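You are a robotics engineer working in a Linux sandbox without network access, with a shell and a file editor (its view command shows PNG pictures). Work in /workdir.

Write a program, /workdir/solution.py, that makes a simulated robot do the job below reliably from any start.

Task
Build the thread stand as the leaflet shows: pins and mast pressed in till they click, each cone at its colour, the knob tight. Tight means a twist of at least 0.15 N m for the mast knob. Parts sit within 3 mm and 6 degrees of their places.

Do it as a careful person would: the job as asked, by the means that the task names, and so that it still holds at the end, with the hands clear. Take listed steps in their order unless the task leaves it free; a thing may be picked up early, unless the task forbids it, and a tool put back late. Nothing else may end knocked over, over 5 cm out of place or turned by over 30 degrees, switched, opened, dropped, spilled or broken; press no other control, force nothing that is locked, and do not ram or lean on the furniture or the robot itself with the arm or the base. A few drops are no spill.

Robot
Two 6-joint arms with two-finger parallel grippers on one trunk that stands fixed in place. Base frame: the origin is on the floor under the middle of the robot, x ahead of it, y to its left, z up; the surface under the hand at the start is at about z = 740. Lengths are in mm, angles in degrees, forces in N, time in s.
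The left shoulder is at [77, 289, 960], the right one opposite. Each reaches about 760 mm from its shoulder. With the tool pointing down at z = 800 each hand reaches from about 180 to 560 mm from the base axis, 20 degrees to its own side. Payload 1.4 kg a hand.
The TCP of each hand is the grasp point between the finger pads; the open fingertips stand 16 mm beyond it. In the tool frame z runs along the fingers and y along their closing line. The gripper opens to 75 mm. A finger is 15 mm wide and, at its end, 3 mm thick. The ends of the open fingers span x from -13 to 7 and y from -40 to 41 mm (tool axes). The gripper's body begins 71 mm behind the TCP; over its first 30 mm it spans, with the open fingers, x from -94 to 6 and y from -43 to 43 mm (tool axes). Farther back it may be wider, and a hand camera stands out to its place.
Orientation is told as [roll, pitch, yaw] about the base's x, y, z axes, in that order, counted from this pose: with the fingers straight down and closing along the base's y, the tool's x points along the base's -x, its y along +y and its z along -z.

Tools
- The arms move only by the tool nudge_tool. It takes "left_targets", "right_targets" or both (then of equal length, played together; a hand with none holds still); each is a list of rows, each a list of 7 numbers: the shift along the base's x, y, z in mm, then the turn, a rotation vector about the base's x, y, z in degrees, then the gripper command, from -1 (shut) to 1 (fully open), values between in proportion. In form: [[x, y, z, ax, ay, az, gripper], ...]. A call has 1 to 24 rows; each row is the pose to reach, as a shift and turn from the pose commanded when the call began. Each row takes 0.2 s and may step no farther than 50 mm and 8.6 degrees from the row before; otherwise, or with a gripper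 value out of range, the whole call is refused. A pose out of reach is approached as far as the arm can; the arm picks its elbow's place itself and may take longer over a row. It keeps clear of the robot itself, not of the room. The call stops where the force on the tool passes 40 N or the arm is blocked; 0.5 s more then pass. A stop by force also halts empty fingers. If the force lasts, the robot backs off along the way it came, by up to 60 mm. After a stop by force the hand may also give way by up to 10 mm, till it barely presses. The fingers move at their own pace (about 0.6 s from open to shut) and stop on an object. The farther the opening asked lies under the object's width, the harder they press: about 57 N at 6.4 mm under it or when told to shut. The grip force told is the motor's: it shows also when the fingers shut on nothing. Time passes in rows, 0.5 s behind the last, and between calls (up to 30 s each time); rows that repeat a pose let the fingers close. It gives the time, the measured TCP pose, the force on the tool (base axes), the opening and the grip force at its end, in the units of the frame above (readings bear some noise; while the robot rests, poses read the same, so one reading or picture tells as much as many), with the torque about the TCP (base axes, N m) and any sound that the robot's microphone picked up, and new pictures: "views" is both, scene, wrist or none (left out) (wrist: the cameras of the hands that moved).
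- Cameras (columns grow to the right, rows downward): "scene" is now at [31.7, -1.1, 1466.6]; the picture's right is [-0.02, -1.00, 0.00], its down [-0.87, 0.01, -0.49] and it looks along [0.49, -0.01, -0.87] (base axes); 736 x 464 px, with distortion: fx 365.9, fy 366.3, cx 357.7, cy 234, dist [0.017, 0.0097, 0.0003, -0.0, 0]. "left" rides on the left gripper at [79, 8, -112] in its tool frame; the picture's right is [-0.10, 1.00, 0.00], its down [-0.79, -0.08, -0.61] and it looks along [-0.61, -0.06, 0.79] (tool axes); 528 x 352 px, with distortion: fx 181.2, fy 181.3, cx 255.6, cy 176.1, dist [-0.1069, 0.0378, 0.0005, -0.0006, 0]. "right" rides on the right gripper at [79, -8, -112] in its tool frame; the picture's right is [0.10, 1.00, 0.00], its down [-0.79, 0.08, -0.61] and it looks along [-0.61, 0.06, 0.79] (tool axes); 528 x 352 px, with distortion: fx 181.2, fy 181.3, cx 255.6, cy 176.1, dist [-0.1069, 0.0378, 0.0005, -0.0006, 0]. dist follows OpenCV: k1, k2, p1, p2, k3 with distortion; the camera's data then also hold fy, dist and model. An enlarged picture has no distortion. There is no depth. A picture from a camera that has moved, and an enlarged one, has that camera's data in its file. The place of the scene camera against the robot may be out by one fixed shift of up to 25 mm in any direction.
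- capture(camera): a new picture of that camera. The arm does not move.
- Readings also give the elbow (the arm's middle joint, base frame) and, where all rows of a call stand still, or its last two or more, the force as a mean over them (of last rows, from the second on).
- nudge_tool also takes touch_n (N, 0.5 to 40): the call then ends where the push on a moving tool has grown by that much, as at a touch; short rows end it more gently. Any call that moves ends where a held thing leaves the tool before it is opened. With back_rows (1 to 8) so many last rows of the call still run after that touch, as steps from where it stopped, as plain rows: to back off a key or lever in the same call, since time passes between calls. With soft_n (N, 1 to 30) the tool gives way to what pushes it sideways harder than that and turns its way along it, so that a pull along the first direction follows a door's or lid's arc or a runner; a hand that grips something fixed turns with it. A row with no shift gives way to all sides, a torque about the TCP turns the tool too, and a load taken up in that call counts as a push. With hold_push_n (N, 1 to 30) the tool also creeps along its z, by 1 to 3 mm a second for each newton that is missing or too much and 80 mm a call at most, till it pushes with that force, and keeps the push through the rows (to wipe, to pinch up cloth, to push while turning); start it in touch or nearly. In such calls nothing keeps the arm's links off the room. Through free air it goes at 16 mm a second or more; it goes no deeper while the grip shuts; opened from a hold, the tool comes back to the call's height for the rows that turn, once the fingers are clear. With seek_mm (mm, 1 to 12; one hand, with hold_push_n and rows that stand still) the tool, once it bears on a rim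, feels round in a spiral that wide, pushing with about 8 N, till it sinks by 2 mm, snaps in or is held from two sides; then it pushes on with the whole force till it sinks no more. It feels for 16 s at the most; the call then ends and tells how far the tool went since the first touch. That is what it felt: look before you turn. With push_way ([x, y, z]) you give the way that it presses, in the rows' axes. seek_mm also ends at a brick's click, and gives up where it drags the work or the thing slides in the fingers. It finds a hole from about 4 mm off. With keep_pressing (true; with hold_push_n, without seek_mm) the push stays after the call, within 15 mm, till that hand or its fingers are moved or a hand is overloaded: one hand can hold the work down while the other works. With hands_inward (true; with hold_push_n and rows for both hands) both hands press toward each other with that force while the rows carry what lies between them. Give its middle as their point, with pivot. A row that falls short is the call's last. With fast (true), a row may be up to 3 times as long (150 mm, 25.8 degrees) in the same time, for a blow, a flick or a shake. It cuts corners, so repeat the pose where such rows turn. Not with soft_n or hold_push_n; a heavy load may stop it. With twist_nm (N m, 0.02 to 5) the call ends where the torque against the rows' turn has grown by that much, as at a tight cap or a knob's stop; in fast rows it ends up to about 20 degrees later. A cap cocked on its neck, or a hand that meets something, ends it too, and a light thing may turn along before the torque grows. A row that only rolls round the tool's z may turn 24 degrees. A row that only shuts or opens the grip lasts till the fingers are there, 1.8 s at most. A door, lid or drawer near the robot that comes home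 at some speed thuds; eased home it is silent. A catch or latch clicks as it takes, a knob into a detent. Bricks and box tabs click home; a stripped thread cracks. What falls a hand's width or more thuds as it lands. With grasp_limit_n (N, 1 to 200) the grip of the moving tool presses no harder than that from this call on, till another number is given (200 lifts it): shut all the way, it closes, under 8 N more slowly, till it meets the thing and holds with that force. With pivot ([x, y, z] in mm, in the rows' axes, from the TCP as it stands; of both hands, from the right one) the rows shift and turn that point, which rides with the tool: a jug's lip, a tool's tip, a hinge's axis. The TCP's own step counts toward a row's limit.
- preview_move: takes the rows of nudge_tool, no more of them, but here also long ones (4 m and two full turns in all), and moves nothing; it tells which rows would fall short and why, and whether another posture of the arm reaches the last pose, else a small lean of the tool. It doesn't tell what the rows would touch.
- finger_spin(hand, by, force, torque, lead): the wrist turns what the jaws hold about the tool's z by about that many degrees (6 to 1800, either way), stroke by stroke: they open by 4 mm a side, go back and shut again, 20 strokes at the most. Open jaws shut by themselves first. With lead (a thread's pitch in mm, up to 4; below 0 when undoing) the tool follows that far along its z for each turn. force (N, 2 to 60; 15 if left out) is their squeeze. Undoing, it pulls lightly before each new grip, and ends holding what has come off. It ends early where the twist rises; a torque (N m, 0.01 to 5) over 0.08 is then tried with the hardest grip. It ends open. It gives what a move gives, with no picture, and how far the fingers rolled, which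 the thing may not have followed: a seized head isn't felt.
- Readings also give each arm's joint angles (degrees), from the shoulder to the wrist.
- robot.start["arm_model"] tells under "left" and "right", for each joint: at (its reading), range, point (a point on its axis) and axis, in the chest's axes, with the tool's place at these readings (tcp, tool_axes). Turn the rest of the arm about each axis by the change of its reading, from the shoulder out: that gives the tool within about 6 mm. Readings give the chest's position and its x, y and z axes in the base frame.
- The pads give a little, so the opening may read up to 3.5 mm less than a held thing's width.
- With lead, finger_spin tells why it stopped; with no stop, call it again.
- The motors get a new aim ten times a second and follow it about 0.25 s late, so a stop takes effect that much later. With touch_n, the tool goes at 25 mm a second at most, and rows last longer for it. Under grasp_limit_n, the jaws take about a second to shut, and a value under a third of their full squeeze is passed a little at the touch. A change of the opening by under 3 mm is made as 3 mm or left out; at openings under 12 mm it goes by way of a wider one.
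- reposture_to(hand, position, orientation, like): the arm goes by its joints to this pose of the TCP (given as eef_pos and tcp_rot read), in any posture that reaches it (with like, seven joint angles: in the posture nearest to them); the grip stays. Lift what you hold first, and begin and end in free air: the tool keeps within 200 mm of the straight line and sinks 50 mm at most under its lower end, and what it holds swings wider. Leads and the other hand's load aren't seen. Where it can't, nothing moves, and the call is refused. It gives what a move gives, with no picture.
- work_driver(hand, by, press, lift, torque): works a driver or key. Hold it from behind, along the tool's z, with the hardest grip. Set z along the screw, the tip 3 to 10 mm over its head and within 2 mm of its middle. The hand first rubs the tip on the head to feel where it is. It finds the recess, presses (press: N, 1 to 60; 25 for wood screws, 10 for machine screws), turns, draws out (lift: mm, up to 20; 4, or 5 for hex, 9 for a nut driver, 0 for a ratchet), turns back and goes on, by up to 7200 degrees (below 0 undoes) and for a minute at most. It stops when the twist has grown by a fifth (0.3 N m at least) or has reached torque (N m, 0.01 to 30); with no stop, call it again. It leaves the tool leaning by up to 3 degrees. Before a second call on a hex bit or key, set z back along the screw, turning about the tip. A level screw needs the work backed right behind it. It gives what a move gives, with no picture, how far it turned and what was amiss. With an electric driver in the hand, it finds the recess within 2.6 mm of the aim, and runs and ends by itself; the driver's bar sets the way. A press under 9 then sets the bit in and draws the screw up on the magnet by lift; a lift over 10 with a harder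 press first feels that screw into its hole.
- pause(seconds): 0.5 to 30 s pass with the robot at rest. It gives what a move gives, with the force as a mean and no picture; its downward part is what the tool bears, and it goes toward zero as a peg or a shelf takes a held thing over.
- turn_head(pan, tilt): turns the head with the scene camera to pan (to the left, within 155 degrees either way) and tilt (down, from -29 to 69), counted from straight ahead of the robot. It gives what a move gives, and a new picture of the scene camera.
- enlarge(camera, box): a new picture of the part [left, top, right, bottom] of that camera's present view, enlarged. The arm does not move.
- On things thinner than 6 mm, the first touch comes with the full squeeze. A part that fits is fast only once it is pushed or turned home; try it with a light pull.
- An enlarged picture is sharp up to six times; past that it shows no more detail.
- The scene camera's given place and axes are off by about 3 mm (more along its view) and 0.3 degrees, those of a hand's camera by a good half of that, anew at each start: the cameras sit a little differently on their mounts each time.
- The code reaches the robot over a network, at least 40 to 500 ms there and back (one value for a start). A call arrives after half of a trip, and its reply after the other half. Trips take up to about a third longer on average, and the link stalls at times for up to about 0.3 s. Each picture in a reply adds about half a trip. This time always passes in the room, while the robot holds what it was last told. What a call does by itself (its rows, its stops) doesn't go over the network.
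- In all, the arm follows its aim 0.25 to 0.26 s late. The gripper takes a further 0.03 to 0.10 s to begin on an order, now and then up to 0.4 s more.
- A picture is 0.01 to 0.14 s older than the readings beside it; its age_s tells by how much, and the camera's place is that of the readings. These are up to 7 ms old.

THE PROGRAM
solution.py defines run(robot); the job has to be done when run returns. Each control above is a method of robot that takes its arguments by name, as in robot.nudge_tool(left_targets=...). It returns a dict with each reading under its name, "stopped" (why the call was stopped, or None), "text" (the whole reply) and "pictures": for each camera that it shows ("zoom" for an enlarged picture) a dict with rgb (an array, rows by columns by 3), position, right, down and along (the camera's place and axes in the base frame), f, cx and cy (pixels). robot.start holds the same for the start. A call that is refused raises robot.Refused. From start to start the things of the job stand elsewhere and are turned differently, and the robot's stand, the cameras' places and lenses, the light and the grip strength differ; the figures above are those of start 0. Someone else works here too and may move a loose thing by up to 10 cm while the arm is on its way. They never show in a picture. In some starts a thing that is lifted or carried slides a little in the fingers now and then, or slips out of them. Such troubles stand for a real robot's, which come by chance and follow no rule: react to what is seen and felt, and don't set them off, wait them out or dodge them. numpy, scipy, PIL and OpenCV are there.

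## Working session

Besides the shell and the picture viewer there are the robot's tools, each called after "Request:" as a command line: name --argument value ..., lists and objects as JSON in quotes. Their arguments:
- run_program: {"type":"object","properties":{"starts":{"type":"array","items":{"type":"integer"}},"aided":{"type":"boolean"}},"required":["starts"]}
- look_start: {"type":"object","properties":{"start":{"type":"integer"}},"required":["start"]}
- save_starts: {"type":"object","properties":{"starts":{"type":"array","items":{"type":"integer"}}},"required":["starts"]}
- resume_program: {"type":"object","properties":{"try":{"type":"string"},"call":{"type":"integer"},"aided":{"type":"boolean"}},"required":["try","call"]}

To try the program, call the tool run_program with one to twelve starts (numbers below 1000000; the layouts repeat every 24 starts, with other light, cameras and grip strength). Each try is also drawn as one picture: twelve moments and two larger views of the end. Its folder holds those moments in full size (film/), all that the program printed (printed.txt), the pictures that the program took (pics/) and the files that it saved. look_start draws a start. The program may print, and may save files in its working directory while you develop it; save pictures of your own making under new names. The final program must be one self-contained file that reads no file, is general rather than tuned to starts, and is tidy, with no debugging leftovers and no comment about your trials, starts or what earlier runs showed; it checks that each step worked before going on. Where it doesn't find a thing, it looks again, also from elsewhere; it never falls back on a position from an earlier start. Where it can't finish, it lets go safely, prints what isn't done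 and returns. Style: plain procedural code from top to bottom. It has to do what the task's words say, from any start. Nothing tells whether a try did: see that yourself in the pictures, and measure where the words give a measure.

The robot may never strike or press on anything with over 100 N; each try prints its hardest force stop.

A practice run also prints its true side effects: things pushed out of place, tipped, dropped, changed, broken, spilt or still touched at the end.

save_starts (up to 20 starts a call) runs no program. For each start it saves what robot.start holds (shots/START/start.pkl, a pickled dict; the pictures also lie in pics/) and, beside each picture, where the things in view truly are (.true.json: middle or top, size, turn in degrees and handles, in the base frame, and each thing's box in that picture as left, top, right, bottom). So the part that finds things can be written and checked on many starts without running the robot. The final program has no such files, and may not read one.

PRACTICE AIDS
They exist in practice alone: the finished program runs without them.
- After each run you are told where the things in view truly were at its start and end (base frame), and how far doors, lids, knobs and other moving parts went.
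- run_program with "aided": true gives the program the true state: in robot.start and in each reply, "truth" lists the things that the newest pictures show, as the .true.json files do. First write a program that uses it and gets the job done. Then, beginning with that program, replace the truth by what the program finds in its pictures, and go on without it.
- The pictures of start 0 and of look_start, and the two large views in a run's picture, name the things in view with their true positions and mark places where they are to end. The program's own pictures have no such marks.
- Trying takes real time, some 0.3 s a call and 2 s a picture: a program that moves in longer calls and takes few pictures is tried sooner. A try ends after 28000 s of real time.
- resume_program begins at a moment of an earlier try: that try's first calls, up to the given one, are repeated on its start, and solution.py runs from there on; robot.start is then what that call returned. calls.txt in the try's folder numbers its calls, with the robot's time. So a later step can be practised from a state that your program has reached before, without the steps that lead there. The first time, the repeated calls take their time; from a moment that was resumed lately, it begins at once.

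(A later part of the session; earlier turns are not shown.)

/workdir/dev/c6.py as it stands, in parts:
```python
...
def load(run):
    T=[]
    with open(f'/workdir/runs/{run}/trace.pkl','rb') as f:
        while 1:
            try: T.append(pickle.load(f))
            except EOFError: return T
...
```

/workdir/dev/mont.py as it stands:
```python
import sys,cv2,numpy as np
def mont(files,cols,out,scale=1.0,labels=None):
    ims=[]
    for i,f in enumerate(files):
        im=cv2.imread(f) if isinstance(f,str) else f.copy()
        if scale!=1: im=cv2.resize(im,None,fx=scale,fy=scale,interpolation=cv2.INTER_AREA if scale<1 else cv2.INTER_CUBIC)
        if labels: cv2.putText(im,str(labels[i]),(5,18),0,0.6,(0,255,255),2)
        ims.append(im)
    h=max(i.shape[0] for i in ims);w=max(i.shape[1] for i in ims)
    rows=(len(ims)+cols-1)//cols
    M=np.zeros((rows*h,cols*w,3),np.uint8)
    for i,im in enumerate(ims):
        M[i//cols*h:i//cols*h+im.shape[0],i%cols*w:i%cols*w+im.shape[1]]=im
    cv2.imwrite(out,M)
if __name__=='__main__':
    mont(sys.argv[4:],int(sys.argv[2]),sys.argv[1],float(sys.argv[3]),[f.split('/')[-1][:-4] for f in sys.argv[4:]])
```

```bash
cd /workdir/runs && sed -n 606,640p 035_start147/log.txt | cut -c1-230 | grep -v "locate\|travel"; python3 - <<'E'
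import glob,re
for f in sorted(glob.glob('/workdir/runs/03[0-6]_*/log.txt'))+sorted(glob.glob('/workdir/runs/02[5-9]_*/log.txt')):
    L=open(f).read().split('\n')
    i=[k for k,l in enumerate(L) if 'PLAN knob' in l and 'last' in l]
    if not i: continue
    print('==',f.split('/')[-2], re.sub(r'.*> ','',L[i[0]])[:60])
    n=0
    for l in L[i[0]:]:
        if 'say dip ' in l or 'PULL' in l or 'DONE knob' in l or 'TROUBLE' in l or 'knob height' in l: print('   ',l[l.index(']')+2:][:130])
        if 'stroke' in l and n<1:
            n+=1; print('   ',re.sub(r'at \[.*?\]','',l[l.index(']')+2:])[:170])
E
```

```text
[705 992s] held knob [-0.1  0.1 -0.3 -0.4  0.6  0.1] 0.75 ev 0.55 w 24.2
[705 992s] say offer 0 0
[714 1004s] settle right 7 [-0.   0.5  0. ] 0.25 [ 0.6 -0.6 -0.1]
[715 1005s] say dipped [ 0.2 -0.9  3.4] [1.7, 1.0, 8.0]
[717 1005s] held knob [-0.6  0.   0.5  0.2 -1.5 -0.1] 0.76 ev 0.54 w 24.2
[717 1005s] say dip [-0.5 -1.5  2.3] read [ 0.2 -0.9  3.4] tilt 0.88 [1.7, 1.0, 8.0]
[722 1014s] say inspect knob 0.97 0.72 [ 0.7 -0.7 -0.  -0.1  0.1 -0. ] False
[722 1014s] say DONE knob [ 0.7 -0.7 -0. ]
[723 1014s] say bar turn -0.35 0.99 [ 0.4 -0.2 -0. ]
[731 1030s] settle right 0 [-0.4  0.1  0. ] -0.83 [ 0.   0.1 -0. ]
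[735 1035s] settle right 3 [-0.2 -0.5  0. ] -0.99 [-0.   0.4 -0.1]
[736 1037s] shut right at [ 482.6 -157.3  954.4] miss [-0.1  0.3  0.7  0.  -0.3  0.1] F [3.0, -0.7, 3.1] T [-0.08, -0.02, -0.06] w 23.9 g 26.5
[738 1044s] stroke 5.1 right at [ 478.3 -144.6  954.2] miss [0.6 0.1 1.1 0.2 0.1 0.5] F [-3.3, -2.2, -0.5] T [0.0, 0.05, 0.07] w 23.7 g 25.7
[743 1054s] settle right 1 [1.1 0.4 0. ] 0.73 [ 0.2 -0.9 -0.1]
[744 1055s] settle right 0 [0.3 0.1 0. ] 0.8 [ 0.2 -1.1 -0.2]
[745 1057s] shut right at [ 483.  -157.1  952.1] miss [ 0.3  0.5 -1.1 -0.2  0.9  0.3] F [1.8, 1.0, -0.3] T [0.02, -0.04, 0.0] w 23.9 g 26.3
[747 1064s] stroke 4.7 right at [ 478.  -144.3  951.5] miss [ 0.3  0.3 -1.1  0.6 -0.   0.5] F [-2.4, -1.6, 0.2] T [0.06, 0.1, 0.05] w 23.9 g 25.6
[752 1073s] settle right 1 [-0.9  0.6  0. ] -0.77 [ 0.2 -0.2 -0.1]
[756 1079s] settle right 3 [-1.3 -0.3  0. ] -1.58 [-0.   0.4 -0.1]
[757 1081s] shut right at [ 483.1 -157.6  953.7] miss [ 0.4  0.   0.9 -0.1 -0.1  0.1] F [-3.5, -1.8, 0.5] T [0.03, -0.04, -0.02] w 23.7 g 26.6
[759 1087s] stroke 4.2 right at [ 477.9 -144.6  952.5] miss [ 0.2  0.   0.3  0.1 -0.5  0.5] F [-2.4, -1.4, 0.5] T [-0.1, 0.08, 0.07] w 23.7 g 25.9
[764 1097s] settle right 1 [1.6 1.1 0. ] -0.81 [ 0.2 -0.6 -0.2]
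[766 1100s] settle right 1 [ 0.7 -0.4  0. ] 1.0 [ 0.3 -0.7 -0.4]
[767 1102s] shut right at [ 482.6 -157.2  951.5] miss [-0.1  0.4 -0.9 -0.2  0.5  0.4] F [3.8, 0.6, 1.5] T [-0.01, 0.0, -0.01] w 23.7 g 26.7
== 030_start102 tilt 23 margin 37 J [ 17.  38.  59.  72.  72. -55.] cpu 86
    say dip [-0.6 -1.2  2. ] read [-0.2 -0.7  2.8] tilt 0.72 [-3.1, -0.3, 0.1]
    say DONE knob [ 0.9 -0.4  0. ]
    stroke 5.1 right  miss [-0.3  1.4  0.3 -0.2  0.2  0.7] F [-2.1, -3.0, 0.1] T [-0.15, 0.14, 0.04] w 24.1 g 29.9
    say knob height 1.07 0.42
== 030_start105 tilt 23 margin 47 J [ 18.  35.  65.  67.  71. -54.] cpu 151
    say dip [-0.6 -1.2  2.3] read [-0.3  0.1  3.5] tilt 0.68 [-4.2, -1.3, 1.5]
    say DONE knob [ 0.8 -0.4  0. ]
    stroke 5.1 right  miss [-0.4  0.4 -0.2 -0.7  0.7  0.7] F [-2.7, -3.1, -0.3] T [0.02, 0.19, 0.0] w 24.0 g 30.2
    say knob height 1.1 0.35
== 030_start107 tilt 30 margin 51 J [ 21.  35.  67.  59.  67. -50.] cpu 90
    say dip [-0.6 -0.7  1.5] read [-0.5 -0.7  3.1] tilt 0.67 [-5.3, -1.2, 2.7]
    say DONE knob [ 0.8 -0.4  0. ]
    stroke 5.1 right  miss [ 0.3  0.5 -0.1 -0.6  0.6  0.7] F [-2.2, -3.2, 0.5] T [0.01, 0.13, 0.08] w 23.8 g 31.5
    say knob height 1.04 0.63
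== 030_start108 tilt 23 margin 37 J [ 24.  38.  60.  65.  74. -48.] cpu 86
    say dip [-0.6 -1.1  2.1] read [-0.4  0.2  3.3] tilt 0.58 [-2.5, -0.2, 2.5]
    say DONE knob [ 0.8 -0.2  0. ]
    stroke 5.1 right  miss [-0.5  1.1  0.1 -0.4  0.   0.4] F [-2.1, -2.9, -0.4] T [0.0, 0.15, 0.03] w 24.0 g 27.7
    say knob height 1.13 0.39
== 030_start112 tilt 30 margin 38 J [22. 39. 61. 51. 85. -5.] cpu 86
    say dip [-0.9 -0.7  2.1] read [-0.5  0.   2.9] tilt 0.28 [-5.7, -1.8, 3.5]
    say DONE knob [ 1.1 -0.3  0. ]
    stroke 5.2 right  miss [ 0.4  0.8 -1.7 -0.2  0.3  0.5] F [-1.8, -0.6, 0.1] T [0.04, 0.01, 0.05] w 23.7 g 29.2
    say knob height 1.12 0.56
== 030_start114 tilt 30 margin 48 J [ 28.  36.  66.  53.  75. -29.] cpu 85
    say dip [-0.8 -0.8  2.1] read [-0.8  0.2  2.2] tilt 0.49 [-4.3, -1.9, 2.7]
    say DONE knob [0.9 0.1 0. ]
    stroke 5.1 right  miss [-1.6  1.2 -1.4 -0.3  0.4  1. ] F [-2.4, -3.2, -0.1] T [-0.06, 0.12, 0.06] w 23.8 g 27.5
    say knob height 1.08 0.43
== 030_start119 tilt 45 margin 19 J [38. 50. 48. 37. 85. -4.] cpu 84
    say TROUBLE the hand met something on its way down to the knob
    say TROUBLE the hand met something on its way down to the knob
    say dip [-0.8 -1.7 -2.3] read [-1.3 -1.1 -0.6] tilt 1.5 [-1.3, -0.1, 3.5]
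    say dip [ 1.6  0.5 -2.4] read [ 1.8 -1.2  0.1] tilt 2.18 [-0.6, -4.2, 9.4]
    say dip [-0.2  1.2 -2.6] read [-0.2 -1.3 -1. ] tilt 4.22 [-4.9, -2.8, 2.0]
    say dip [ 0.8 -0.9 -2.6] read [ 1.3 -2.4 -0.3] tilt 1.6 [-0.2, -1.5, 5.3]
    say dip [ 0.9 -1.3 -2.9] read [ 1.5 -2.7 -0.7] tilt 1.77 [-3.6, -2.1, 4.1]
    say dip [ 0.8 -0.1  0.2] read [ 1.1 -1.9  1.8] tilt 1.18 [1.3, -1.0, 5.4]
    say dip [-0.3 -0.9 -2.7] read [-0.2 -1.6 -1.2] tilt 1.38 [-0.5, -1.4, 5.3]
    say dip [-0.4 -0.8 -2.4] read [-0.1 -1.2 -1.2] tilt 0.79 [-1.6, -0.3, 1.7]
    say TROUBLE the knob does not go into its place
    say dip [-0.6 -0.5  2.2] read [-0.2  0.   2.5] tilt 0.45 [-0.5, 0.7, -2.3]
    say DONE knob [ 1.3 -0.1  0. ]
    stroke 5.2 right  miss [-0.   0.5  1.  -0.4  0.3  0.4] F [-2.7, -2.3, 1.6] T [-0.04, 0.0, 0.04] w 23.6 g 30.1
    say knob height 1.08 0.78
== 030_start96 tilt 38 margin 58 J [ 28.  34.  71.  44.  62. -39.] cpu 85
    say dip [0.5 0.6 0. ] read [0.  0.4 1.3] tilt 0.71 [-1.5, 0.8, 0.0]
    say dip [-0.5  1.2  2.1] read [-0.4  1.5  2.7] tilt 0.81 [-4.4, 2.8, 2.7]
    say DONE knob [ 0.7 -0.1  0. ]
    stroke 5.2 left  miss [ 1.2 -0.2  0.9  0.6  1.3  0.4] F [-3.9, 0.5, -4.0] T [0.06, -0.14, -0.04] w 24.1 g 27.3
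    say knob height 0.78 0.52
== 030_start99 tilt 23 margin 47 J [ 18.  35.  65.  66.  72. -58.] cpu 88
    say dip [-0.1 -0.7 -1.2] read [ 0.5 -1.   0.9] tilt 1.18 [-3.9, -1.8, 6.8]
    say dip [-1.6  0.1 -1.3] read [-1.1 -1.   1.1] tilt 0.83 [-4.3, -2.6, 7.0]
    say dip [ 0.3 -0.9  2.1] read [0.3 0.1 3.2] tilt 0.61 [1.4, 0.0, 6.6]
    say DONE knob [ 0.6 -0.3  0. ]
    stroke 5.1 right  miss [-0.7  0.3 -1.8 -0.2  0.3  0.5] F [-1.4, -3.2, 0.1] T [0.01, 0.08, 0.08] w 24.1 g 27.1
    say knob height 0.98 0.24
== 033_start124 tilt 38 margin 37 J [ 24.  41.  60.  47.  70. -33.] cpu 130
    say dip [-0.8 -1.1  1.7] read [-0.  -1.   3.2] tilt 0.65 [-0.7, -0.6, 2.0]
    say PULL [ 0.5 -0.7  9.1] [-1.6, -1.6, 0.0] False
    say dip [-0.2  0.6 -1.5] read [0.1 0.3 0.1] tilt 1.01 [-5.0, -2.6, 6.0]
    say PULL [-1.2 -0.8  7.7] [-3.1, -1.4, -1.9] False
    say dip [0.8 0.1 1.4] read [0.9 0.6 2.7] tilt 0.78 [-2.0, -0.8, -0.1]
    say PULL [ 0.9 -0.2  9.3] [-2.3, -0.7, -1.7] False
    say dip [-2.  -1.3  1.6] read [-2.3 -1.   2. ] tilt 0.7 [-4.9, -2.0, -1.0]
    say PULL [ 4.3  0.8 12.5] [-4.6, -1.6, -2.1] False
    say dip [-1.5 -0.6 -0.8] read [-1.2 -0.3  0.3] tilt 0.73 [-4.6, -1.9, 2.7]
    say PULL [ 1.4 -0.3  8.1] [0.2, -0.8, -0.5] False
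    say dip [ 0.  -0.  -0.9] read [ 1.1 -0.1  1. ] tilt 0.77 [-0.9, -1.4, 12.6]
    say PULL [-1.3 -1.5  3.9] [2.0, 0.2, 0.2] True
    say dip [0.  0.2 1.8] read [ 0.3 -0.2  2.8] tilt 1.68 [-4.0, -2.1, 3.1]
    say PULL [ 1.  -0.9  8.9] [0.4, -0.4, -0.8] False
    say dip [-0.2 -0.2  1.9] read [-0.3 -1.2  2.4] tilt 0.63 [-4.0, -0.8, 1.5]
    say DONE knob [1.1 0.  0. ]
    stroke 5.2 right  miss [ 1.3  1.   4.1 -0.6 -0.9  0.5] F [-0.5, -1.2, -0.2] T [-0.07, 0.0, 0.05] w 23.8 g 27.3
    say knob height 0.92 0.59
== 033_start125 tilt 45 margin 50 J [ 27.  39.  67.  33.  67. -24.] cpu 88
    say dip [-0.5 -0.7  1.3] read [-0.2 -1.3  3.2] tilt 1.46 [-3.4, -1.7, 1.5]
    say PULL [ 0.4 -0.2  7.7] [-0.9, -0.2, -2.1] False
    say dip [-0.9 -1.5  1.6] read [-1.  -0.9  3. ] tilt 0.74 [0.0, -1.2, 8.1]
    say PULL [-0.7 -1.5  5.4] [-0.7, -0.5, -1.0] True
    say DONE knob [ 0.7 -0.4  0. ]
    stroke 5.2 left  miss [ 0.2  1.9 -4.8  1.   0.3  0.9] F [-0.7, -0.3, 0.3] T [0.07, 0.02, 0.07] w 24.2 g 26.1
    say knob height 1.07 0.67
== 033_start127 tilt 45 margin 41 J [25. 42. 62. 32. 86. -4.] cpu 75
    say dip [-1.2 -0.8  2.3] read [-0.5 -1.4  4. ] tilt 0.4 [-3.5, -1.5, 4.7]
    say PULL [0.2 1.1 7. ] [-1.3, -0.9, -1.7] False
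    say dip [-0.8 -0.5  2. ] read [-0.5 -0.5  2.5] tilt 0.52 [-0.1, 1.2, 4.9]
    say PULL [0.4 1.7 8.2] [-3.4, -1.0, -1.2] False
    say dip [-1.4  0.4 -1. ] read [-1.3 -0.2  0.4] tilt 0.4 [-0.1, -0.5, 8.6]
    say PULL [-0.6 -1.2  8.3] [0.0, -0.3, 0.8] False
    say dip [-1.7 -0.7  0.2] read [-0.8 -1.   1.5] tilt 1.44 [0.2, -0.5, 0.3]
    say PULL [ 2.   0.1 12. ] [-3.1, -1.9, -1.2] False
    say dip [-1.6 -1.3 -1.5] read [-1.7 -0.5 -0.2] tilt 0.19 [-2.7, -0.8, 3.0]
    say PULL [ 0.6  0.3 10. ] [-3.6, -1.7, -1.6] False
    say dip [-1.1 -1.6 -0.7] read [-0.7 -1.   1.4] tilt 0.73 [-6.8, -2.4, 1.8]
    say PULL [-0.5 -0.1  6. ] [-1.2, -0.5, -1.3] True
    say DONE knob [ 1.2 -0.3  0. ]
    stroke 5.3 right  miss [-1.2  1.8  0.1 -0.2  0.1  0.9] F [-2.7, -1.9, -0.5] T [-0.06, 0.08, 0.06] w 23.9 g 27.7
    say knob height 0.78 0.7
== 033_start128 tilt 38 margin 48 J [ 17.  37.  67.  47.  64. -33.] cpu 87
    say dip [-0.9 -1.2  1.9] read [-0.9 -1.8  3.5] tilt 0.72 [-4.7, -2.3, 1.0]
    say PULL [-0.6 -0.6  6.6] [-2.4, -0.6, -1.7] False
    say dip [-0.9 -1.1  1.9] read [-1.  -0.3  2.9] tilt 0.43 [-2.2, -1.2, 1.3]
    say PULL [ 2.5 -0.3  9.9] [-2.6, -0.6, -1.3] False
    say dip [-0.2  0.8 -1.4] read [-0.3 -0.2  0.5] tilt 0.79 [-3.0, -1.2, 5.3]
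    say PULL [0.2 0.1 9.8] [-3.5, -2.5, -1.6] False
    say dip [-0.8 -0.8 -1.4] read [-0.8 -0.1  0.6] tilt 0.14 [-4.8, -1.1, 4.3]
    say PULL [ 1.5  0.2 10.7] [-3.1, -0.4, -1.5] False
    say dip [-1.4 -0.1  2.3] read [-1.6  0.9  3.1] tilt 0.4 [-4.6, -1.2, 0.4]
    say DONE knob [ 0.9 -0.1  0. ]
    stroke 5.2 right  miss [ 0.6  1.2  1.  -0.8  0.1  0.3] F [-2.1, -3.6, 0.4] T [-0.03, 0.11, 0.04] w 23.7 g 26.4
    say knob height 1.08 0.31
== 033_start130 tilt 23 margin 43 J [ 21.  35.  64.  64.  71. -50.] cpu 191
    say dip [-0.2  0.5  1.8] read [-0.1  0.3  2.9] tilt 0.82 [0.8, 0.1, 8.6]
    say PULL [ 0.7 -0.1  8.6] [-4.2, 1.2, -1.7] False
    say dip [-0.5  0.4  2.1] read [-0.4 -0.2  2.6] tilt 0.84 [1.2, -0.1, 6.6]
    say PULL [-1.2  0.5  7.2] [-2.1, -0.6, -1.8] False
    say dip [0.6 0.2 2.3] read [ 0.5 -0.1  2.9] tilt 0.55 [-1.1, 0.7, 3.9]
    say DONE knob [ 0.4  0.1 -0. ]
    stroke 5.1 left  miss [-0.1  1.6  0.4  0.1  0.2  0.3] F [-2.9, 0.8, 0.3] T [0.03, -0.03, 0.04] w 23.6 g 29.4
    say knob height 0.79 0.3
== 033_start133 tilt 23 margin 58 J [ 30.  31.  71.  61.  74. -44.] cpu 160
    say dip [ 1.6  0.4 -1.2] read [ 1.2 -0.3  0.6] tilt 1.25 [-4.1, 1.9, 7.9]
    say PULL [-1.5 -0.1  8.3] [-1.3, 0.0, -1.0] False
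    say dip [ 0.5 -0.6 -1. ] read [ 0.8 -1.3  1.4] tilt 1.09 [-3.2, 1.4, 7.8]
    say PULL [-1.5  1.4  9. ] [-3.2, 1.7, -1.3] False
    say dip [0.8 0.5 2.5] read [ 0.7 -0.6  3.9] tilt 0.45 [0.3, 0.0, 9.1]
    say PULL [-1.3  1.3  8.8] [-1.1, 1.0, -0.9] False
    say dip [ 0.9 -0.  -1. ] read [ 0.6 -0.1  0.7] tilt 1.23 [-3.3, 2.2, 6.2]
    say PULL [-1.1 -0.3  9.1] [-2.7, 1.4, -1.5] False
    say dip [ 0.2 -0.3 -0.9] read [1.1 0.1 1.2] tilt 0.57 [-1.6, 1.4, 5.9]
    say PULL [-0.4 -0.1  9.7] [-2.8, 2.3, -2.2] False
    say dip [-0.   0.7 -0.4] read [-0.2  0.5  1.2] tilt 0.61 [-0.9, 0.8, 0.2]
    say PULL [ 0.8 -0.4 12.7] [-2.5, 2.7, -2.0] False
    say dip [-0.8  0.6 -0.8] read [-0.9 -0.1  0.3] tilt 0.33 [-3.2, 1.2, 3.7]
    say PULL [ 1.9 -0.5 10.6] [-3.0, 1.1, -1.2] False
    say dip [ 1.5 -0.9 -0.9] read [ 1.3 -1.3  0.7] tilt 0.95 [-3.7, 2.2, 4.8]
    say PULL [-0.7  0.6  9.6] [-2.5, 0.9, -1.3] False
    say TROUBLE the knob does not go into its place
    say dip [-1.8  0.2 -0.8] read [ 0.3 -0.3  0.4] tilt 0.81 [-2.8, -2.6, 9.8]
    say PULL [-2.5 -1.7  3.6] [-2.3, -0.7, -1.0] True
== 033_start134 tilt 23 margin 40 J [ 20.  37.  61.  67.  70. -51.] cpu 148
    say dip [ 1.1  0.5 -1.7] read [1.5 0.3 0.6] tilt 0.73 [-3.5, 2.6, 6.7]
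    say PULL [-0.3 -0.4  8.9] [-1.0, 0.5, -1.7] False
    say dip [ 0.8 -0.1 -1.4] read [1.5 0.1 1.2] tilt 0.7 [-3.9, 1.9, 8.2]
    say PULL [-0.9  0.4  8.4] [-1.1, 1.1, -0.6] False
    say dip [0.6 0.2 2.2] read [0.8 0.4 3.4] tilt 0.65 [-0.7, 0.0, 6.3]
    say PULL [-0.6  1.   7.1] [-2.7, 1.0, -0.9] False
    say dip [ 0.3 -0.5 -1.1] read [ 0.6 -0.2  0.9] tilt 0.43 [-0.3, 1.6, 11.0]
    say PULL [ 0.  -0.3  9.2] [-3.3, 1.5, -1.6] False
    say dip [ 0.4  0.2 -1.4] read [0.7 0.1 1.3] tilt 0.74 [0.5, -0.4, 13.1]
    say PULL [-1.2 -0.2  7.5] [-5.1, 1.1, -1.4] False
    say dip [-1.2 -0.3  2.3] read [-0.7  0.5  3.3] tilt 0.35 [-1.0, 0.9, 1.0]
    say PULL [ 0.4 -0.2  9.9] [-3.1, 1.8, -1.2] False
    say dip [-0.5 -0.1 -1. ] read [0.3 0.4 0.7] tilt 1.29 [0.6, 0.6, 10.8]
    say PULL [-1.8  0.6  7.7] [-4.1, 1.2, -2.7] False
    say dip [ 1.5 -0.6 -1.3] read [ 1.3 -0.8  0.5] tilt 0.94 [-4.5, 3.1, 5.0]
    say PULL [-1.1  0.5 11.2] [-4.5, 1.7, -1.6] False
    say TROUBLE the knob does not go into its place
    say dip [0.1 0.3 1.4] read [ 0.1 -0.7  2.1] tilt 1.17 [0.0, -1.5, 4.0]
    say PULL [ 1.8  2.  12.2] [1.3, 0.3, -0.1] False
    say dip [-0.3 -0.4  1.5] read [-0.3 -0.6  2.7] tilt 1.1 [-1.1, -2.2, 4.3]
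    say PULL [-0.8 -0.5  4.5] [-1.0, -1.4, -2.1] True
    say DONE knob [1.1 0.  0. ]
== 033_start137 tilt 30 margin 45 J [ 28.  37.  64.  54.  75. -29.] cpu 123
    say dip [-1.  -1.3  2.2] read [-1.  -0.1  2.8] tilt 0.35 [-3.6, -3.1, 2.8]
    say PULL [1.6 1.5 9.7] [-1.7, -2.0, -2.3] False
    say dip [-0.5 -0.8  0.8] read [-0.4 -0.6  0.9] tilt 0.74 [-0.4, -0.8, 1.4]
    say PULL [ 1.6  0.4 11.7] [-3.7, -1.6, -0.8] False
    say dip [ 0.  -0.9  2.8] read [ 0.4 -0.7  3.3] tilt 0.47 [-4.3, -1.6, 4.0]
    say PULL [0.2 0.1 6.4] [-2.3, -0.8, -1.8] False
    say dip [-0.7 -1.  -0.7] read [-0.8 -0.8  0. ] tilt 0.55 [-4.9, -2.8, 3.3]
    say PULL [-0.1  0.1 11.9] [-3.8, -2.2, -1.9] False
    say dip [-1.8 -0.6  2.8] read [-1.1 -0.4  2.9] tilt 0.27 [1.1, 0.2, 5.2]
    say DONE knob [ 0.9 -0.   0. ]
    stroke 5.1 right  miss [ 0.3  2.1  2.3 -0.7  0.7  0.6] F [-3.0, -3.6, -1.0] T [0.04, 0.04, 0.04] w 23.7 g 26.8
    say knob height 0.77 0.24
== 033_start139 tilt 38 margin 47 J [ 18.  38.  65.  48.  66. -39.] cpu 91
    say dip [-0.9 -1.3  1.6] read [-0.2 -0.7  0.9] tilt 0.53 [-5.4, -3.5, 7.3]
    say PULL [-0.1 -0.6  5.3] [-0.2, 0.5, -0.6] True
    say dip [-0.9  2.3 -1.4] read [-2.8  2.7 -0.6] tilt 0.54 [-3.7, 2.6, 2.1]
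    say PULL [ 1.7 -0.   8.9] [-1.1, -0.7, -0.4] False
    say dip [ 0.  -1.1  2.1] read [0.1 0.5 2.9] tilt 1.36 [-3.2, 2.2, 4.0]
    say PULL [2.5 0.4 7.7] [-1.4, -0.1, -1.9] False
    say dip [ 0.7 -1.4 -0.8] read [0.3 1.  0.7] tilt 0.3 [-2.6, 1.7, 3.3]
    say PULL [0.6 0.5 6.4] [0.3, -0.2, -1.9] False
    say dip [ 0.3 -1.7 -1.4] read [-0.5  0.1  0.4] tilt 0.58 [-0.6, 0.6, 3.5]
    say PULL [0.3 0.6 7.8] [-0.8, -0.4, -2.4] False
    say dip [0.5 2.  1.5] read [-0.1  1.   4.2] tilt 1.71 [-6.8, 4.9, 1.3]
    say PULL [ 2.  -0.3  8.6] [-1.9, -0.4, -0.7] False
    say dip [-0.7 -1.9  1.9] read [-0.1  0.4  3.8] tilt 0.26 [-0.6, 1.8, 4.4]
    say DONE knob [ 1.  -0.2  0. ]
    stroke 5.2 right  miss [-0.6  2.1 -1.   0.2  0.5  0.2] F [-3.4, -2.5, -3.8] T [-0.04, -0.02, 0.05] w 23.8 g 29.1
    say knob height 1.07 0.54
== 033_start140 tilt 30 margin 47 J [ 22.  36.  65.  59.  73. -33.] cpu 105
    say dip [-0.1 -0.2 -1. ] read [0.2 0.1 0.2] tilt 1.1 [-3.0, -2.1, 7.4]
    say PULL [ 0.3 -0.4  9.7] [-3.2, -0.8, -1.9] False
    say dip [ 0.3 -0.4 -1.1] read [0.  0.1 0.1] tilt 0.45 [-1.5, -1.1, 6.1]
    say PULL [ 2.5  0.8 10.3] [-2.1, -1.3, -0.4] False
    say dip [ 0.3 -0.9  2. ] read [ 0.  -0.4  0.3] tilt 0.63 [-0.5, -1.8, 12.5]
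    say PULL [0.7 0.9 6.7] [-0.5, -1.2, -1.2] False
    say dip [-0.  -0.4 -1.2] read [-0.5  0.5  0.2] tilt 0.29 [-0.3, -1.3, 8.4]
    say PULL [ 0.5  1.1 10.7] [-3.3, -1.7, -1.7] False
    say dip [ 1.  -0.8 -0.8] read [ 0.6 -0.7  0.5] tilt 0.85 [-0.6, -1.1, 9.3]
    say PULL [-0.5  0.3  8.9] [-3.3, -1.4, -1.3] False
    say dip [-0.2 -1.  -0.9] read [ 0.3 -1.1  0.6] tilt 0.72 [-4.7, -2.2, 7.0]
    say PULL [1.3 1.6 7.9] [-3.6, -1.2, -1.3] False
    say dip [ 1.3 -0.4  2.7] read [1.6 0.1 3.2] tilt 0.7 [-1.0, -0.1, 0.2]
    say PULL [-2.5 -2.2  7.9] [-0.8, -0.6, -1.3] False
    say dip [-0.5  1.1 -0.6] read [-0.2  0.2  0.2] tilt 0.32 [-3.0, -2.7, 5.7]
    say PULL [ 1.9  2.3 10.7] [-4.2, -1.5, -1.4] False
    say TROUBLE the knob does not go into its place
    say dip [ 1.  -2.9 -1.7] read [ 1.9 -2.   0.3] tilt 4.35 [-2.7, -1.5, 5.5]
    say PULL [-0.4 -0.   9.8] [0.2, 1.6, -1.6] False
    say dip [-0.4  0.   2.6] read [-0.3 -0.5  3.6] tilt 3.23 [-1.6, -1.1, 5.7]
    say DONE knob [ 1.  -0.3  0. ]
    stroke 5.1 right  miss [ 2.  -1.1  1.5 -0.8  0.2  0.3] F [-2.6, -2.5, -0.1] T [0.0, 0.0, 0.03] w 23.4 g 28.5
    say knob height 0.7 0.75
== 033_start146 tilt 45 margin 52 J [ 29.  38.  67.  32.  69. -22.] cpu 83
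    say dip [-0.6 -1.   1.7] read [-1.2 -1.6  2.2] tilt 0.56 [1.0, 0.3, 6.8]
    say PULL [ 1.2 -0.1 11.3] [0.0, 0.4, 0.4] False
    say dip [-0.6 -0.8  1.5] read [-0.2 -1.7  2.6] tilt 0.62 [-2.1, -0.8, 2.3]
    say PULL [ 1.7  0.6 10.5] [-0.2, 0.7, -0.5] False
    say dip [0.8 0.4 1.4] read [-0.2  1.1  2.6] tilt 0.46 [-5.5, -1.7, 2.1]
    say PULL [-0.8 -1.3  7.6] [1.0, 0.8, -0.6] False
    say dip [ 0.  -0.5 -2. ] read [-0.1 -1.2  0.3] tilt 0.46 [-2.6, -2.6, 7.4]
    say PULL [-1.8 -0.5  6.1] [-3.1, -2.1, -1.6] False
    say dip [ 0.  -0.3 -2.1] read [-0.2  0.1 -0.3] tilt 0.27 [-2.8, -2.4, 2.2]
    say PULL [ 0.8  0.1 12.3] [-3.8, -1.9, -1.6] False
    say dip [-2.5 -1.2 -2.4] read [-1.8 -1.8  0.3] tilt 0.1 [-1.3, -0.9, 5.1]
    say PULL [ 0.1  0.6 10.1] [-4.8, -2.3, -1.8] False
    say dip [-2.9 -0.4 -2.4] read [-2.3 -2.   0.2] tilt 0.25 [-4.8, -3.4, 4.4]
    say PULL [ 1.2  0.8 10. ] [-4.2, -2.1, -1.6] False
    say dip [-1.5 -0.7 -2.1] read [-1.1 -1.6  0.7] tilt 0.07 [-3.7, -2.0, 1.7]
    say PULL [1.3 1.1 9.8] [-2.0, -2.0, -2.4] False
    say TROUBLE the knob does not go into its place
    say dip [ 0.3 -0.1  1. ] read [-0.4 -0.   2.8] tilt 1.22 [-5.7, 2.7, 3.1]
    say PULL [-1.1  0.5  5.5] [-0.6, 0.2, -1.5] True
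    say DONE knob [ 1.3 -0.2  0. ]
    stroke 5.2 left  miss [-0.7  0.4 -1.3  0.1  0.2 -0. ] F [-6.5, 1.5, 0.7] T [-0.04, -0.16, 0.04] w 24.0 g 26.1
    say knob height 1.05 0.89
== 035_start147 tilt 23 margin 47 J [ 18.  35.  65.  66.  72. -58.] cpu 103
    say dip [-0.5 -1.5  2.3] read [ 0.2 -0.9  3.4] tilt 0.88 [1.7, 1.0, 8.0]
    say DONE knob [ 0.7 -0.7 -0. ]
    stroke 5.1 right  miss [0.6 0.1 1.1 0.2 0.1 0.5] F [-3.3, -2.2, -0.5] T [0.0, 0.05, 0.07] w 23.7 g 25.7
    say knob height 0.97 0.3
== 035_start150 tilt 23 margin 38 J [ 17.  38.  60.  71.  72. -55.] cpu 109
    say dip [ 0.8 -1.5 -1.6] read [ 1.4 -1.4 -0.1] tilt 1.23 [0.2, -0.6, 13.5]
    say PULL [-0.6 -0.3  8.3] [-3.4, -1.3, -0.3] False
    say dip [-0.8 -0.5  1.5] read [-0.4  0.   2.7] tilt 1.1 [-4.0, -1.7, 0.5]
    say DONE knob [ 0.8 -0.2  0. ]
    stroke 5.1 right  miss [ 0.2  0.8  0.5 -0.1  0.1  0.4] F [-3.0, -1.7, -0.3] T [-0.02, 0.15, 0.07] w 24.0 g 28.9
    say knob height 1.09 0.28
== 035_start169 tilt 23 margin 39 J [ 23.  37.  61.  64.  71. -47.] cpu 210
    say dip [-1.1 -1.2 -1.1] read [-0.5 -0.5  0.5] tilt 1.29 [-0.5, 0.7, 3.7]
    say PULL [-0.2 -0.8  5.6] [-0.4, -1.3, -0.8] False
    say dip [-0.5 -0.9  2.1] read [-0.1 -0.2  3.5] tilt 0.48 [0.3, -1.2, 8.9]
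    say DONE knob [ 0.8 -0.1  0. ]
    stroke 5.1 right  miss [ 1.5  0.3  0.9 -0.2 -0.1  0.4] F [-2.1, -1.6, -0.4] T [-0.06, 0.13, 0.06] w 23.8 g 25.8
    say knob height 1.08 0.36
== 026_start36 tilt 23 margin 36 J [ 24.  38.  59.  66.  74. -48.] cpu 73
    say dip [-0.9 -0.9  1.9] read [ 0.1 -0.1  2.8] tilt 0.7 [1.8, -0.2, 6.6]
    say DONE knob [ 0.8 -0.3  0. ]
    stroke 5.1 right  miss [ 0.5 -0.8  1.7 -0.5 -0.9  0.9] F [-0.4, -1.8, 1.5] T [-0.19, 0.35, 0.05] w 23.6 g 28.2
    say knob height 0.93 0.29
== 026_start49 tilt 23 margin 39 J [ 23.  37.  61.  64.  71. -48.] cpu 114
    say dip [-0.9 -0.5 -0.5] read [ 0.1 -1.1  1.1] tilt 1.03 [0.3, -0.9, 13.3]
    say dip [-1.9 -1.4  0. ] read [-1.5  0.5  1.3] tilt 3.11 [-3.4, -1.1, -1.6]
    say dip [ 1.6 -0.1 -0.4] read [1.5 0.3 1.8] tilt 1.6 [-3.1, -1.7, 11.0]
    say dip [-0.1  1.6 -0.4] read [-1.  -0.3  3.1] tilt 0.88 [-3.0, -1.2, -0.4]
    say dip [-1.8  0.2  0.2] read [-1.6 -0.5  1.6] tilt 0.62 [-3.8, -0.5, -1.1]
    say dip [-1.5 -0.9 -0.2] read [-1.1 -0.9  1.6] tilt 0.79 [-2.4, -1.0, 1.9]
    say dip [ 1.2 -0.5  3. ] read [0.1 0.7 4.4] tilt 0.69 [-3.5, -1.2, 1.6]
    say DONE knob [ 0.4 -0.4 -0. ]
    stroke 5.1 right  miss [ 1.5  0.4 -0.5 -0.6 -0.   0.5] F [1.8, 0.9, 1.3] T [0.01, 0.07, 0.03] w 23.5 g 31.2
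    say knob height 0.92 -0.19
== 026_start50 tilt 45 margin 53 J [ 28.  38.  68.  32.  68. -22.] cpu 80
    say dip [-0.4 -0.5  1.6] read [-0.4 -0.9  2.5] tilt 0.36 [-0.8, -0.9, 5.4]
    say DONE knob [ 1.2 -0.1  0. ]
    stroke 5.2 left  miss [ 0.7  0.8 -1.3  0.5  0.7  0.3] F [-4.4, 1.4, 0.6] T [-0.15, 0.01, 0.05] w 23.4 g 31.9
    say knob height 0.88 0.94
== 026_start53 tilt 45 margin 49 J [ 28.  39.  66.  34.  67. -24.] cpu 71
    say dip [-0.8 -1.2  1.8] read [-1.1 -2.3  3. ] tilt 0.8 [-0.9, -0.4, -0.2]
    say DONE knob [ 0.8 -0.1 -0. ]
    stroke 5.2 left  miss [ 0.7  1.5 -0.4  0.2  1.   0.5] F [-5.3, 1.8, -1.1] T [-0.01, -0.05, 0.05] w 24.0 g 26.7
    say knob height 0.79 0.64
== 026_start54 tilt 23 margin 37 J [ 17.  38.  60.  71.  72. -55.] cpu 79
    say dip [-0.7  0.   1.1] read [-0.7  0.3  1.9] tilt 0.35 [-2.0, -1.7, 5.9]
    say dip [-0.2 -1.4 -2.3] read [ 0.   0.2 -1.2] tilt 0.13 [-1.3, 0.0, 11.2]
    say dip [ 0.5 -0.2  1.7] read [1.3 1.2 2.6] tilt 1.11 [-0.9, 0.1, 4.5]
    say DONE knob [ 0.8 -0.2  0. ]
    stroke 5.1 right  miss [ 0.6  0.4  0.3 -1.   0.3  0.4] F [-2.3, -2.8, 0.2] T [0.02, 0.1, 0.06] w 23.9 g 28.4
    say knob height 0.86 0.32
== 026_start59 tilt 30 margin 51 J [ 21.  34.  67.  59.  67. -50.] cpu 83
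    say dip [ 1.3  0.3 -1.6] read [ 1.5 -0.2  0.9] tilt 1.27 [-3.9, -2.6, 8.8]
    say dip [ 0.5  0.1 -1.6] read [0.3 0.4 0.1] tilt 0.8 [-2.9, -1.6, 5.3]
    say dip [-2.  -1.3 -1.8] read [-2.6 -2.5 -1. ] tilt 0.5 [-1.9, -1.0, 4.2]
    say dip [ 1.2  0.4 -1.7] read [ 1.5 -0.   0.3] tilt 1.34 [-3.4, -1.9, 5.9]
    say dip [ 0.6 -0.2 -1.9] read [-0.1 -1.1 -0.2] tilt 1.08 [-4.9, -3.2, 6.5]
    say dip [-0.1 -2.6  2. ] read [ 0.1 -2.   3.5] tilt 0.88 [-4.9, -1.7, 3.8]
    say dip [-0.5  0.4 -1.3] read [-0.4 -0.2  0.6] tilt 1.43 [0.9, -1.3, 12.4]
    say dip [-0.6 -0.1 -2. ] read [-0.9 -0.8  0.4] tilt 0.53 [-3.8, -2.4, 6.4]
    say TROUBLE the knob does not go into its place
    say dip [-0.8 -0.8  2.2] read [0.3 0.3 2.6] tilt 0.52 [-2.3, -0.2, 2.1]
    say DONE knob [ 0.7 -0.2  0. ]
    stroke 5.1 right  miss [ 0.4  1.6  0.6 -0.6  1.   0.1] F [-1.9, -4.1, 0.6] T [0.15, 0.07, 0.05] w 23.5 g 32.1
    say knob height 0.96 0.26
== 026_start66 tilt 30 margin 47 J [ 28.  36.  65.  53.  75. -28.] cpu 80
    say dip [-0.8 -1.   1.9] read [-0.5 -0.6  3.3] tilt 0.38 [-4.4, -1.2, 2.1]
    say DONE knob [ 0.9 -0.   0. ]
    stroke 5.1 right  miss [ 0.2  1.7  2.6 -1.7  1.7  0.8] F [-3.9, -3.3, -2.6] T [0.02, 0.03, 0.0] w 23.7 g 26.7
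    say knob height 0.94 0.91
== 026_start70 tilt 38 margin 61 J [ 29.  33.  72.  43.  63. -39.] cpu 70
    say dip [-0.7  0.5  2.4] read [-0.1  1.4  3. ] tilt 0.63 [-2.7, 2.0, 0.1]
    say DONE knob [ 0.7 -0.3  0. ]
    stroke 5.1 left  miss [-0.3 -0.2 -1.3 -0.3  0.1  1.1] F [-1.9, 0.1, 1.3] T [0.08, 0.28, 0.04] w 23.5 g 25.9
    say knob height 0.94 0.46
== 029_start17 tilt 30 margin 45 J [ 28.  37.  64.  54.  75. -29.] cpu 285
    TROUBLE TEST DROP knob [-208.2 -113.6  141.5]
    say TROUBLE test drop
    say TROUBLE the knob is not where it was
    say TROUBLE the knob is not where it was
    say TROUBLE the knob is not where it was
    say TROUBLE the knob is not where it was
    say TROUBLE the knob is not where it was
    say TROUBLE the knob is not where it was
== 029_start20 tilt 30 margin 45 J [ 21.  36.  65.  59.  73. -33.] cpu 257
    TROUBLE TEST DROP knob [-108.1 -190.2  116. ]
    say TROUBLE test drop
    TROUBLE TEST DROP knob [ -94.5 -155.   197.3]
    say TROUBLE test drop
    say dip [-0.2  0.6 -0.2] read [ 0.4  1.2 -0.2] tilt 0.59 [-2.6, 1.9, -0.4]
    say dip [ 0.4 -2.5  1.5] read [ 0.  -0.4  2.4] tilt 0.27 [-3.3, 2.9, 2.5]
    say dip [-1.   0.2 -1. ] read [-0.1  0.6  0.1] tilt 2.15 [-3.4, 3.7, 6.2]
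    say dip [-1.1  1.   1.6] read [-0.7  0.1  2.6] tilt 1.41 [-3.0, 2.1, 0.1]
    say DONE knob [ 0.6 -0.4  0. ]
    stroke 5.1 right  miss [-0.7  1.1 -0.3 -0.6  0.3  0.8] F [-2.5, -2.6, -1.2] T [0.01, 0.09, 0.04] w 23.8 g 29.2
    say knob height 1.08 0.25
== 029_start21 tilt 30 margin 37 J [ 23.  40.  60.  51.  86. -12.] cpu 175
    TROUBLE TEST DROP knob [ -0.8   4.4 186.7]
    say TROUBLE test drop
    TROUBLE TEST DROP knob [-70.7 -76.8 186.6]
    say TROUBLE test drop
    say TROUBLE the knob is not where it was
== 029_start24 tilt 38 margin 58 J [ 28.  34.  71.  44.  63. -39.] cpu 132
    TROUBLE TEST DROP knob [-139.  -236.8  183.2]
    say TROUBLE test drop
    TROUBLE TEST DROP knob [-214.1 -212.7  119.9]
    say TROUBLE test drop
    say dip [0.5 0.8 3. ] read [0.1 0.7 3.2] tilt 1.57 [-1.7, -2.9, 3.2]
    say DONE knob [ 0.7 -0.2  0. ]
    stroke 5.2 left  miss [ 0.8  1.1  1.2 -0.4  0.9  0.6] F [-4.2, -0.1, -3.3] T [0.09, 0.07, 0.05] w 23.8 g 27.9
    say knob height 1.08 0.41
== 029_start27 tilt 23 margin 48 J [ 18.  34.  65.  66.  72. -58.] cpu 120
    TROUBLE TEST DROP knob [ -75.1 -179.3  186.5]
    say TROUBLE test drop
    TROUBLE TEST DROP knob [-137.7 -231.6  140. ]
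    say TROUBLE test drop
    say dip [-1.1 -1.4  2.4] read [-0.2 -1.   2.3] tilt 0.92 [-0.4, -1.3, 5.3]
    say DONE knob [ 0.8 -0.6  0. ]
    stroke 5.1 right  miss [-0.2  0.3 -0.2 -0.5 -0.   0.5] F [-2.6, -2.4, 0.0] T [0.02, 0.11, 0.05] w 23.9 g 27.1
    say knob height 1.08 0.35
== 029_start31 tilt 45 margin 43 J [25. 42. 63. 31. 86. -4.] cpu 102
    TROUBLE TEST DROP knob [ -7.7 -62.8 186.4]
    say TROUBLE test drop
    TROUBLE TEST DROP knob [-60.7 -33.8 188.2]
    say TROUBLE test drop
    say TROUBLE the right hand was stopped on its way: stopped in row 5 (right hand): the held thing left the tool; the commanded pose
    say dip [-0.3  1.4  1.3] read [0.3 0.4 2.8] tilt 0.67 [-0.7, 0.4, 1.2]
    say dip [ 0.7 -1.2  2.1] read [0.4 1.  3.5] tilt 0.23 [-4.4, 3.2, 3.1]
    say DONE knob [ 1.2  0.1 -0. ]
    stroke 5.3 right  miss [-0.1  1.5  1.8 -0.3  0.2  0.5] F [-4.7, -2.0, 0.4] T [0.05, -0.03, 0.06] w 23.8 g 29.3
    say knob height 1.08 0.55
```

View /workdir/runs/037_start179/film.png

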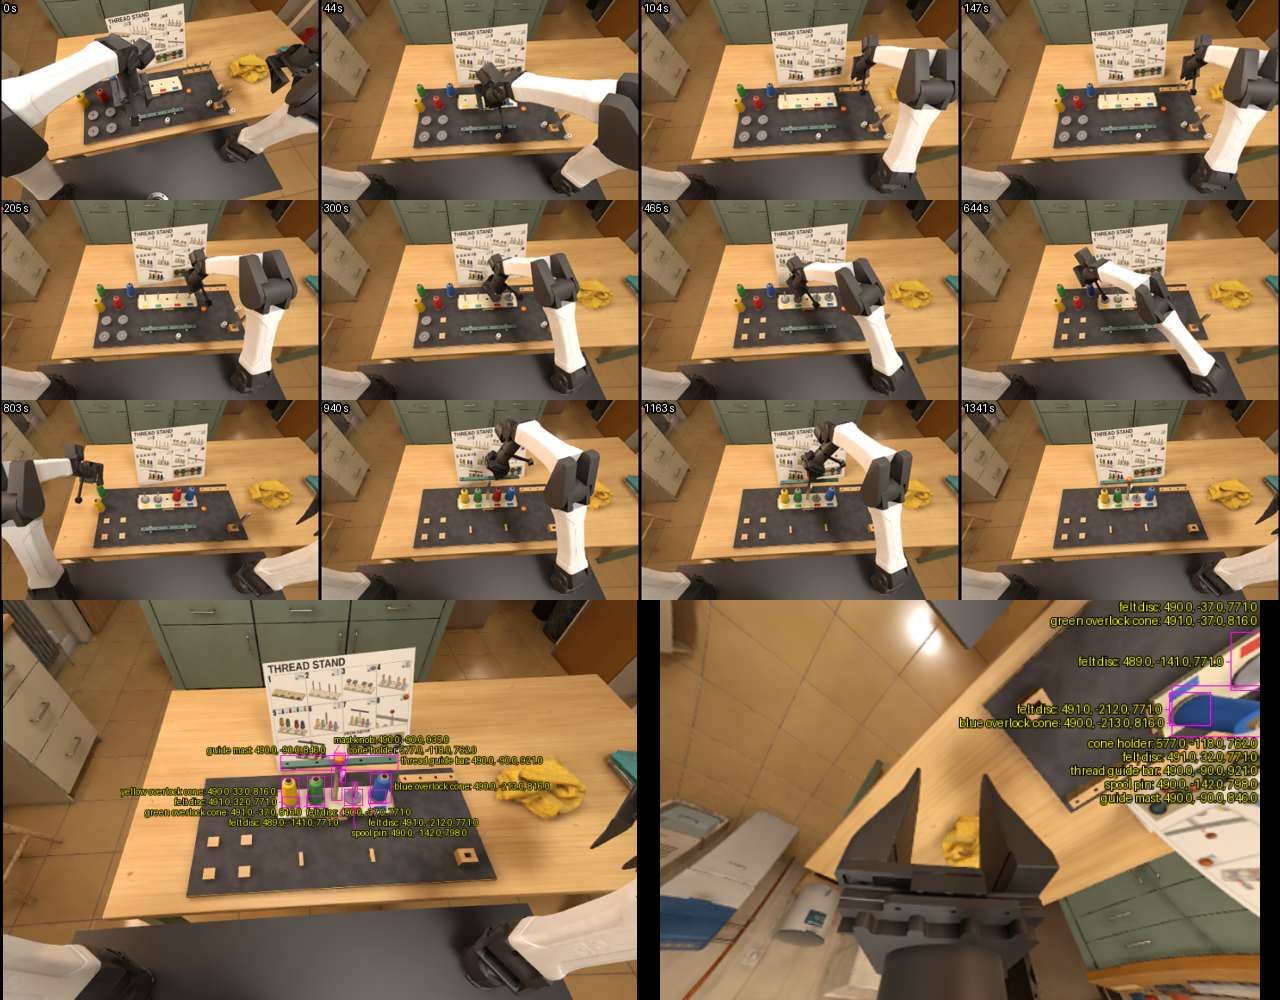

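```bash
cd /workdir/runs && for r in 031_start122 032_start122; do echo == $r; awk '/PLAN knob/{p=1} p' $r/log.txt | grep "say dip \|PULL\|SAYS\|TROUBLE\|DONE" | cut -c1-150 | head -8; done; python3 - <<'E'
import glob,json,cv2,numpy as np,sys
sys.path.insert(0,'/workdir/dev')
from mont import mont
fs=[]
for f in sorted(glob.glob('/workdir/runs/037_start179/pics/*_zoom.json')):
    c=json.load(open(f))
    if c['position'][2]>1400 and c['f']<700: fs.append(f[:-5]+'.png')
print(len(fs),[f.split('/')[-1][:3] for f in fs])
ims=[cv2.imread(f)[20:260,180:560] for f in fs[-15:]]
mont(ims,5,'/tmp/o179.png',1.0,[f.split('/')[-1][:3] for f in fs[-15:]])
E
```

```text
== 031_start122
== 032_start122
35 ['006', '008', '009', '042', '079', '117', '149', '179', '181', '215', '247', '276', '308', '310', '344', '375', '383', '431', '460', '489', '491', '511', '540', '565', '594', '619', '644', '646', '651', '687', '689', '694', '725', '727', '751']awk: fatal: cannot open file `031_start122/log.txt' for reading: No such file or directory
awk: fatal: cannot open file `032_start122/log.txt' for reading: No such file or directory
```

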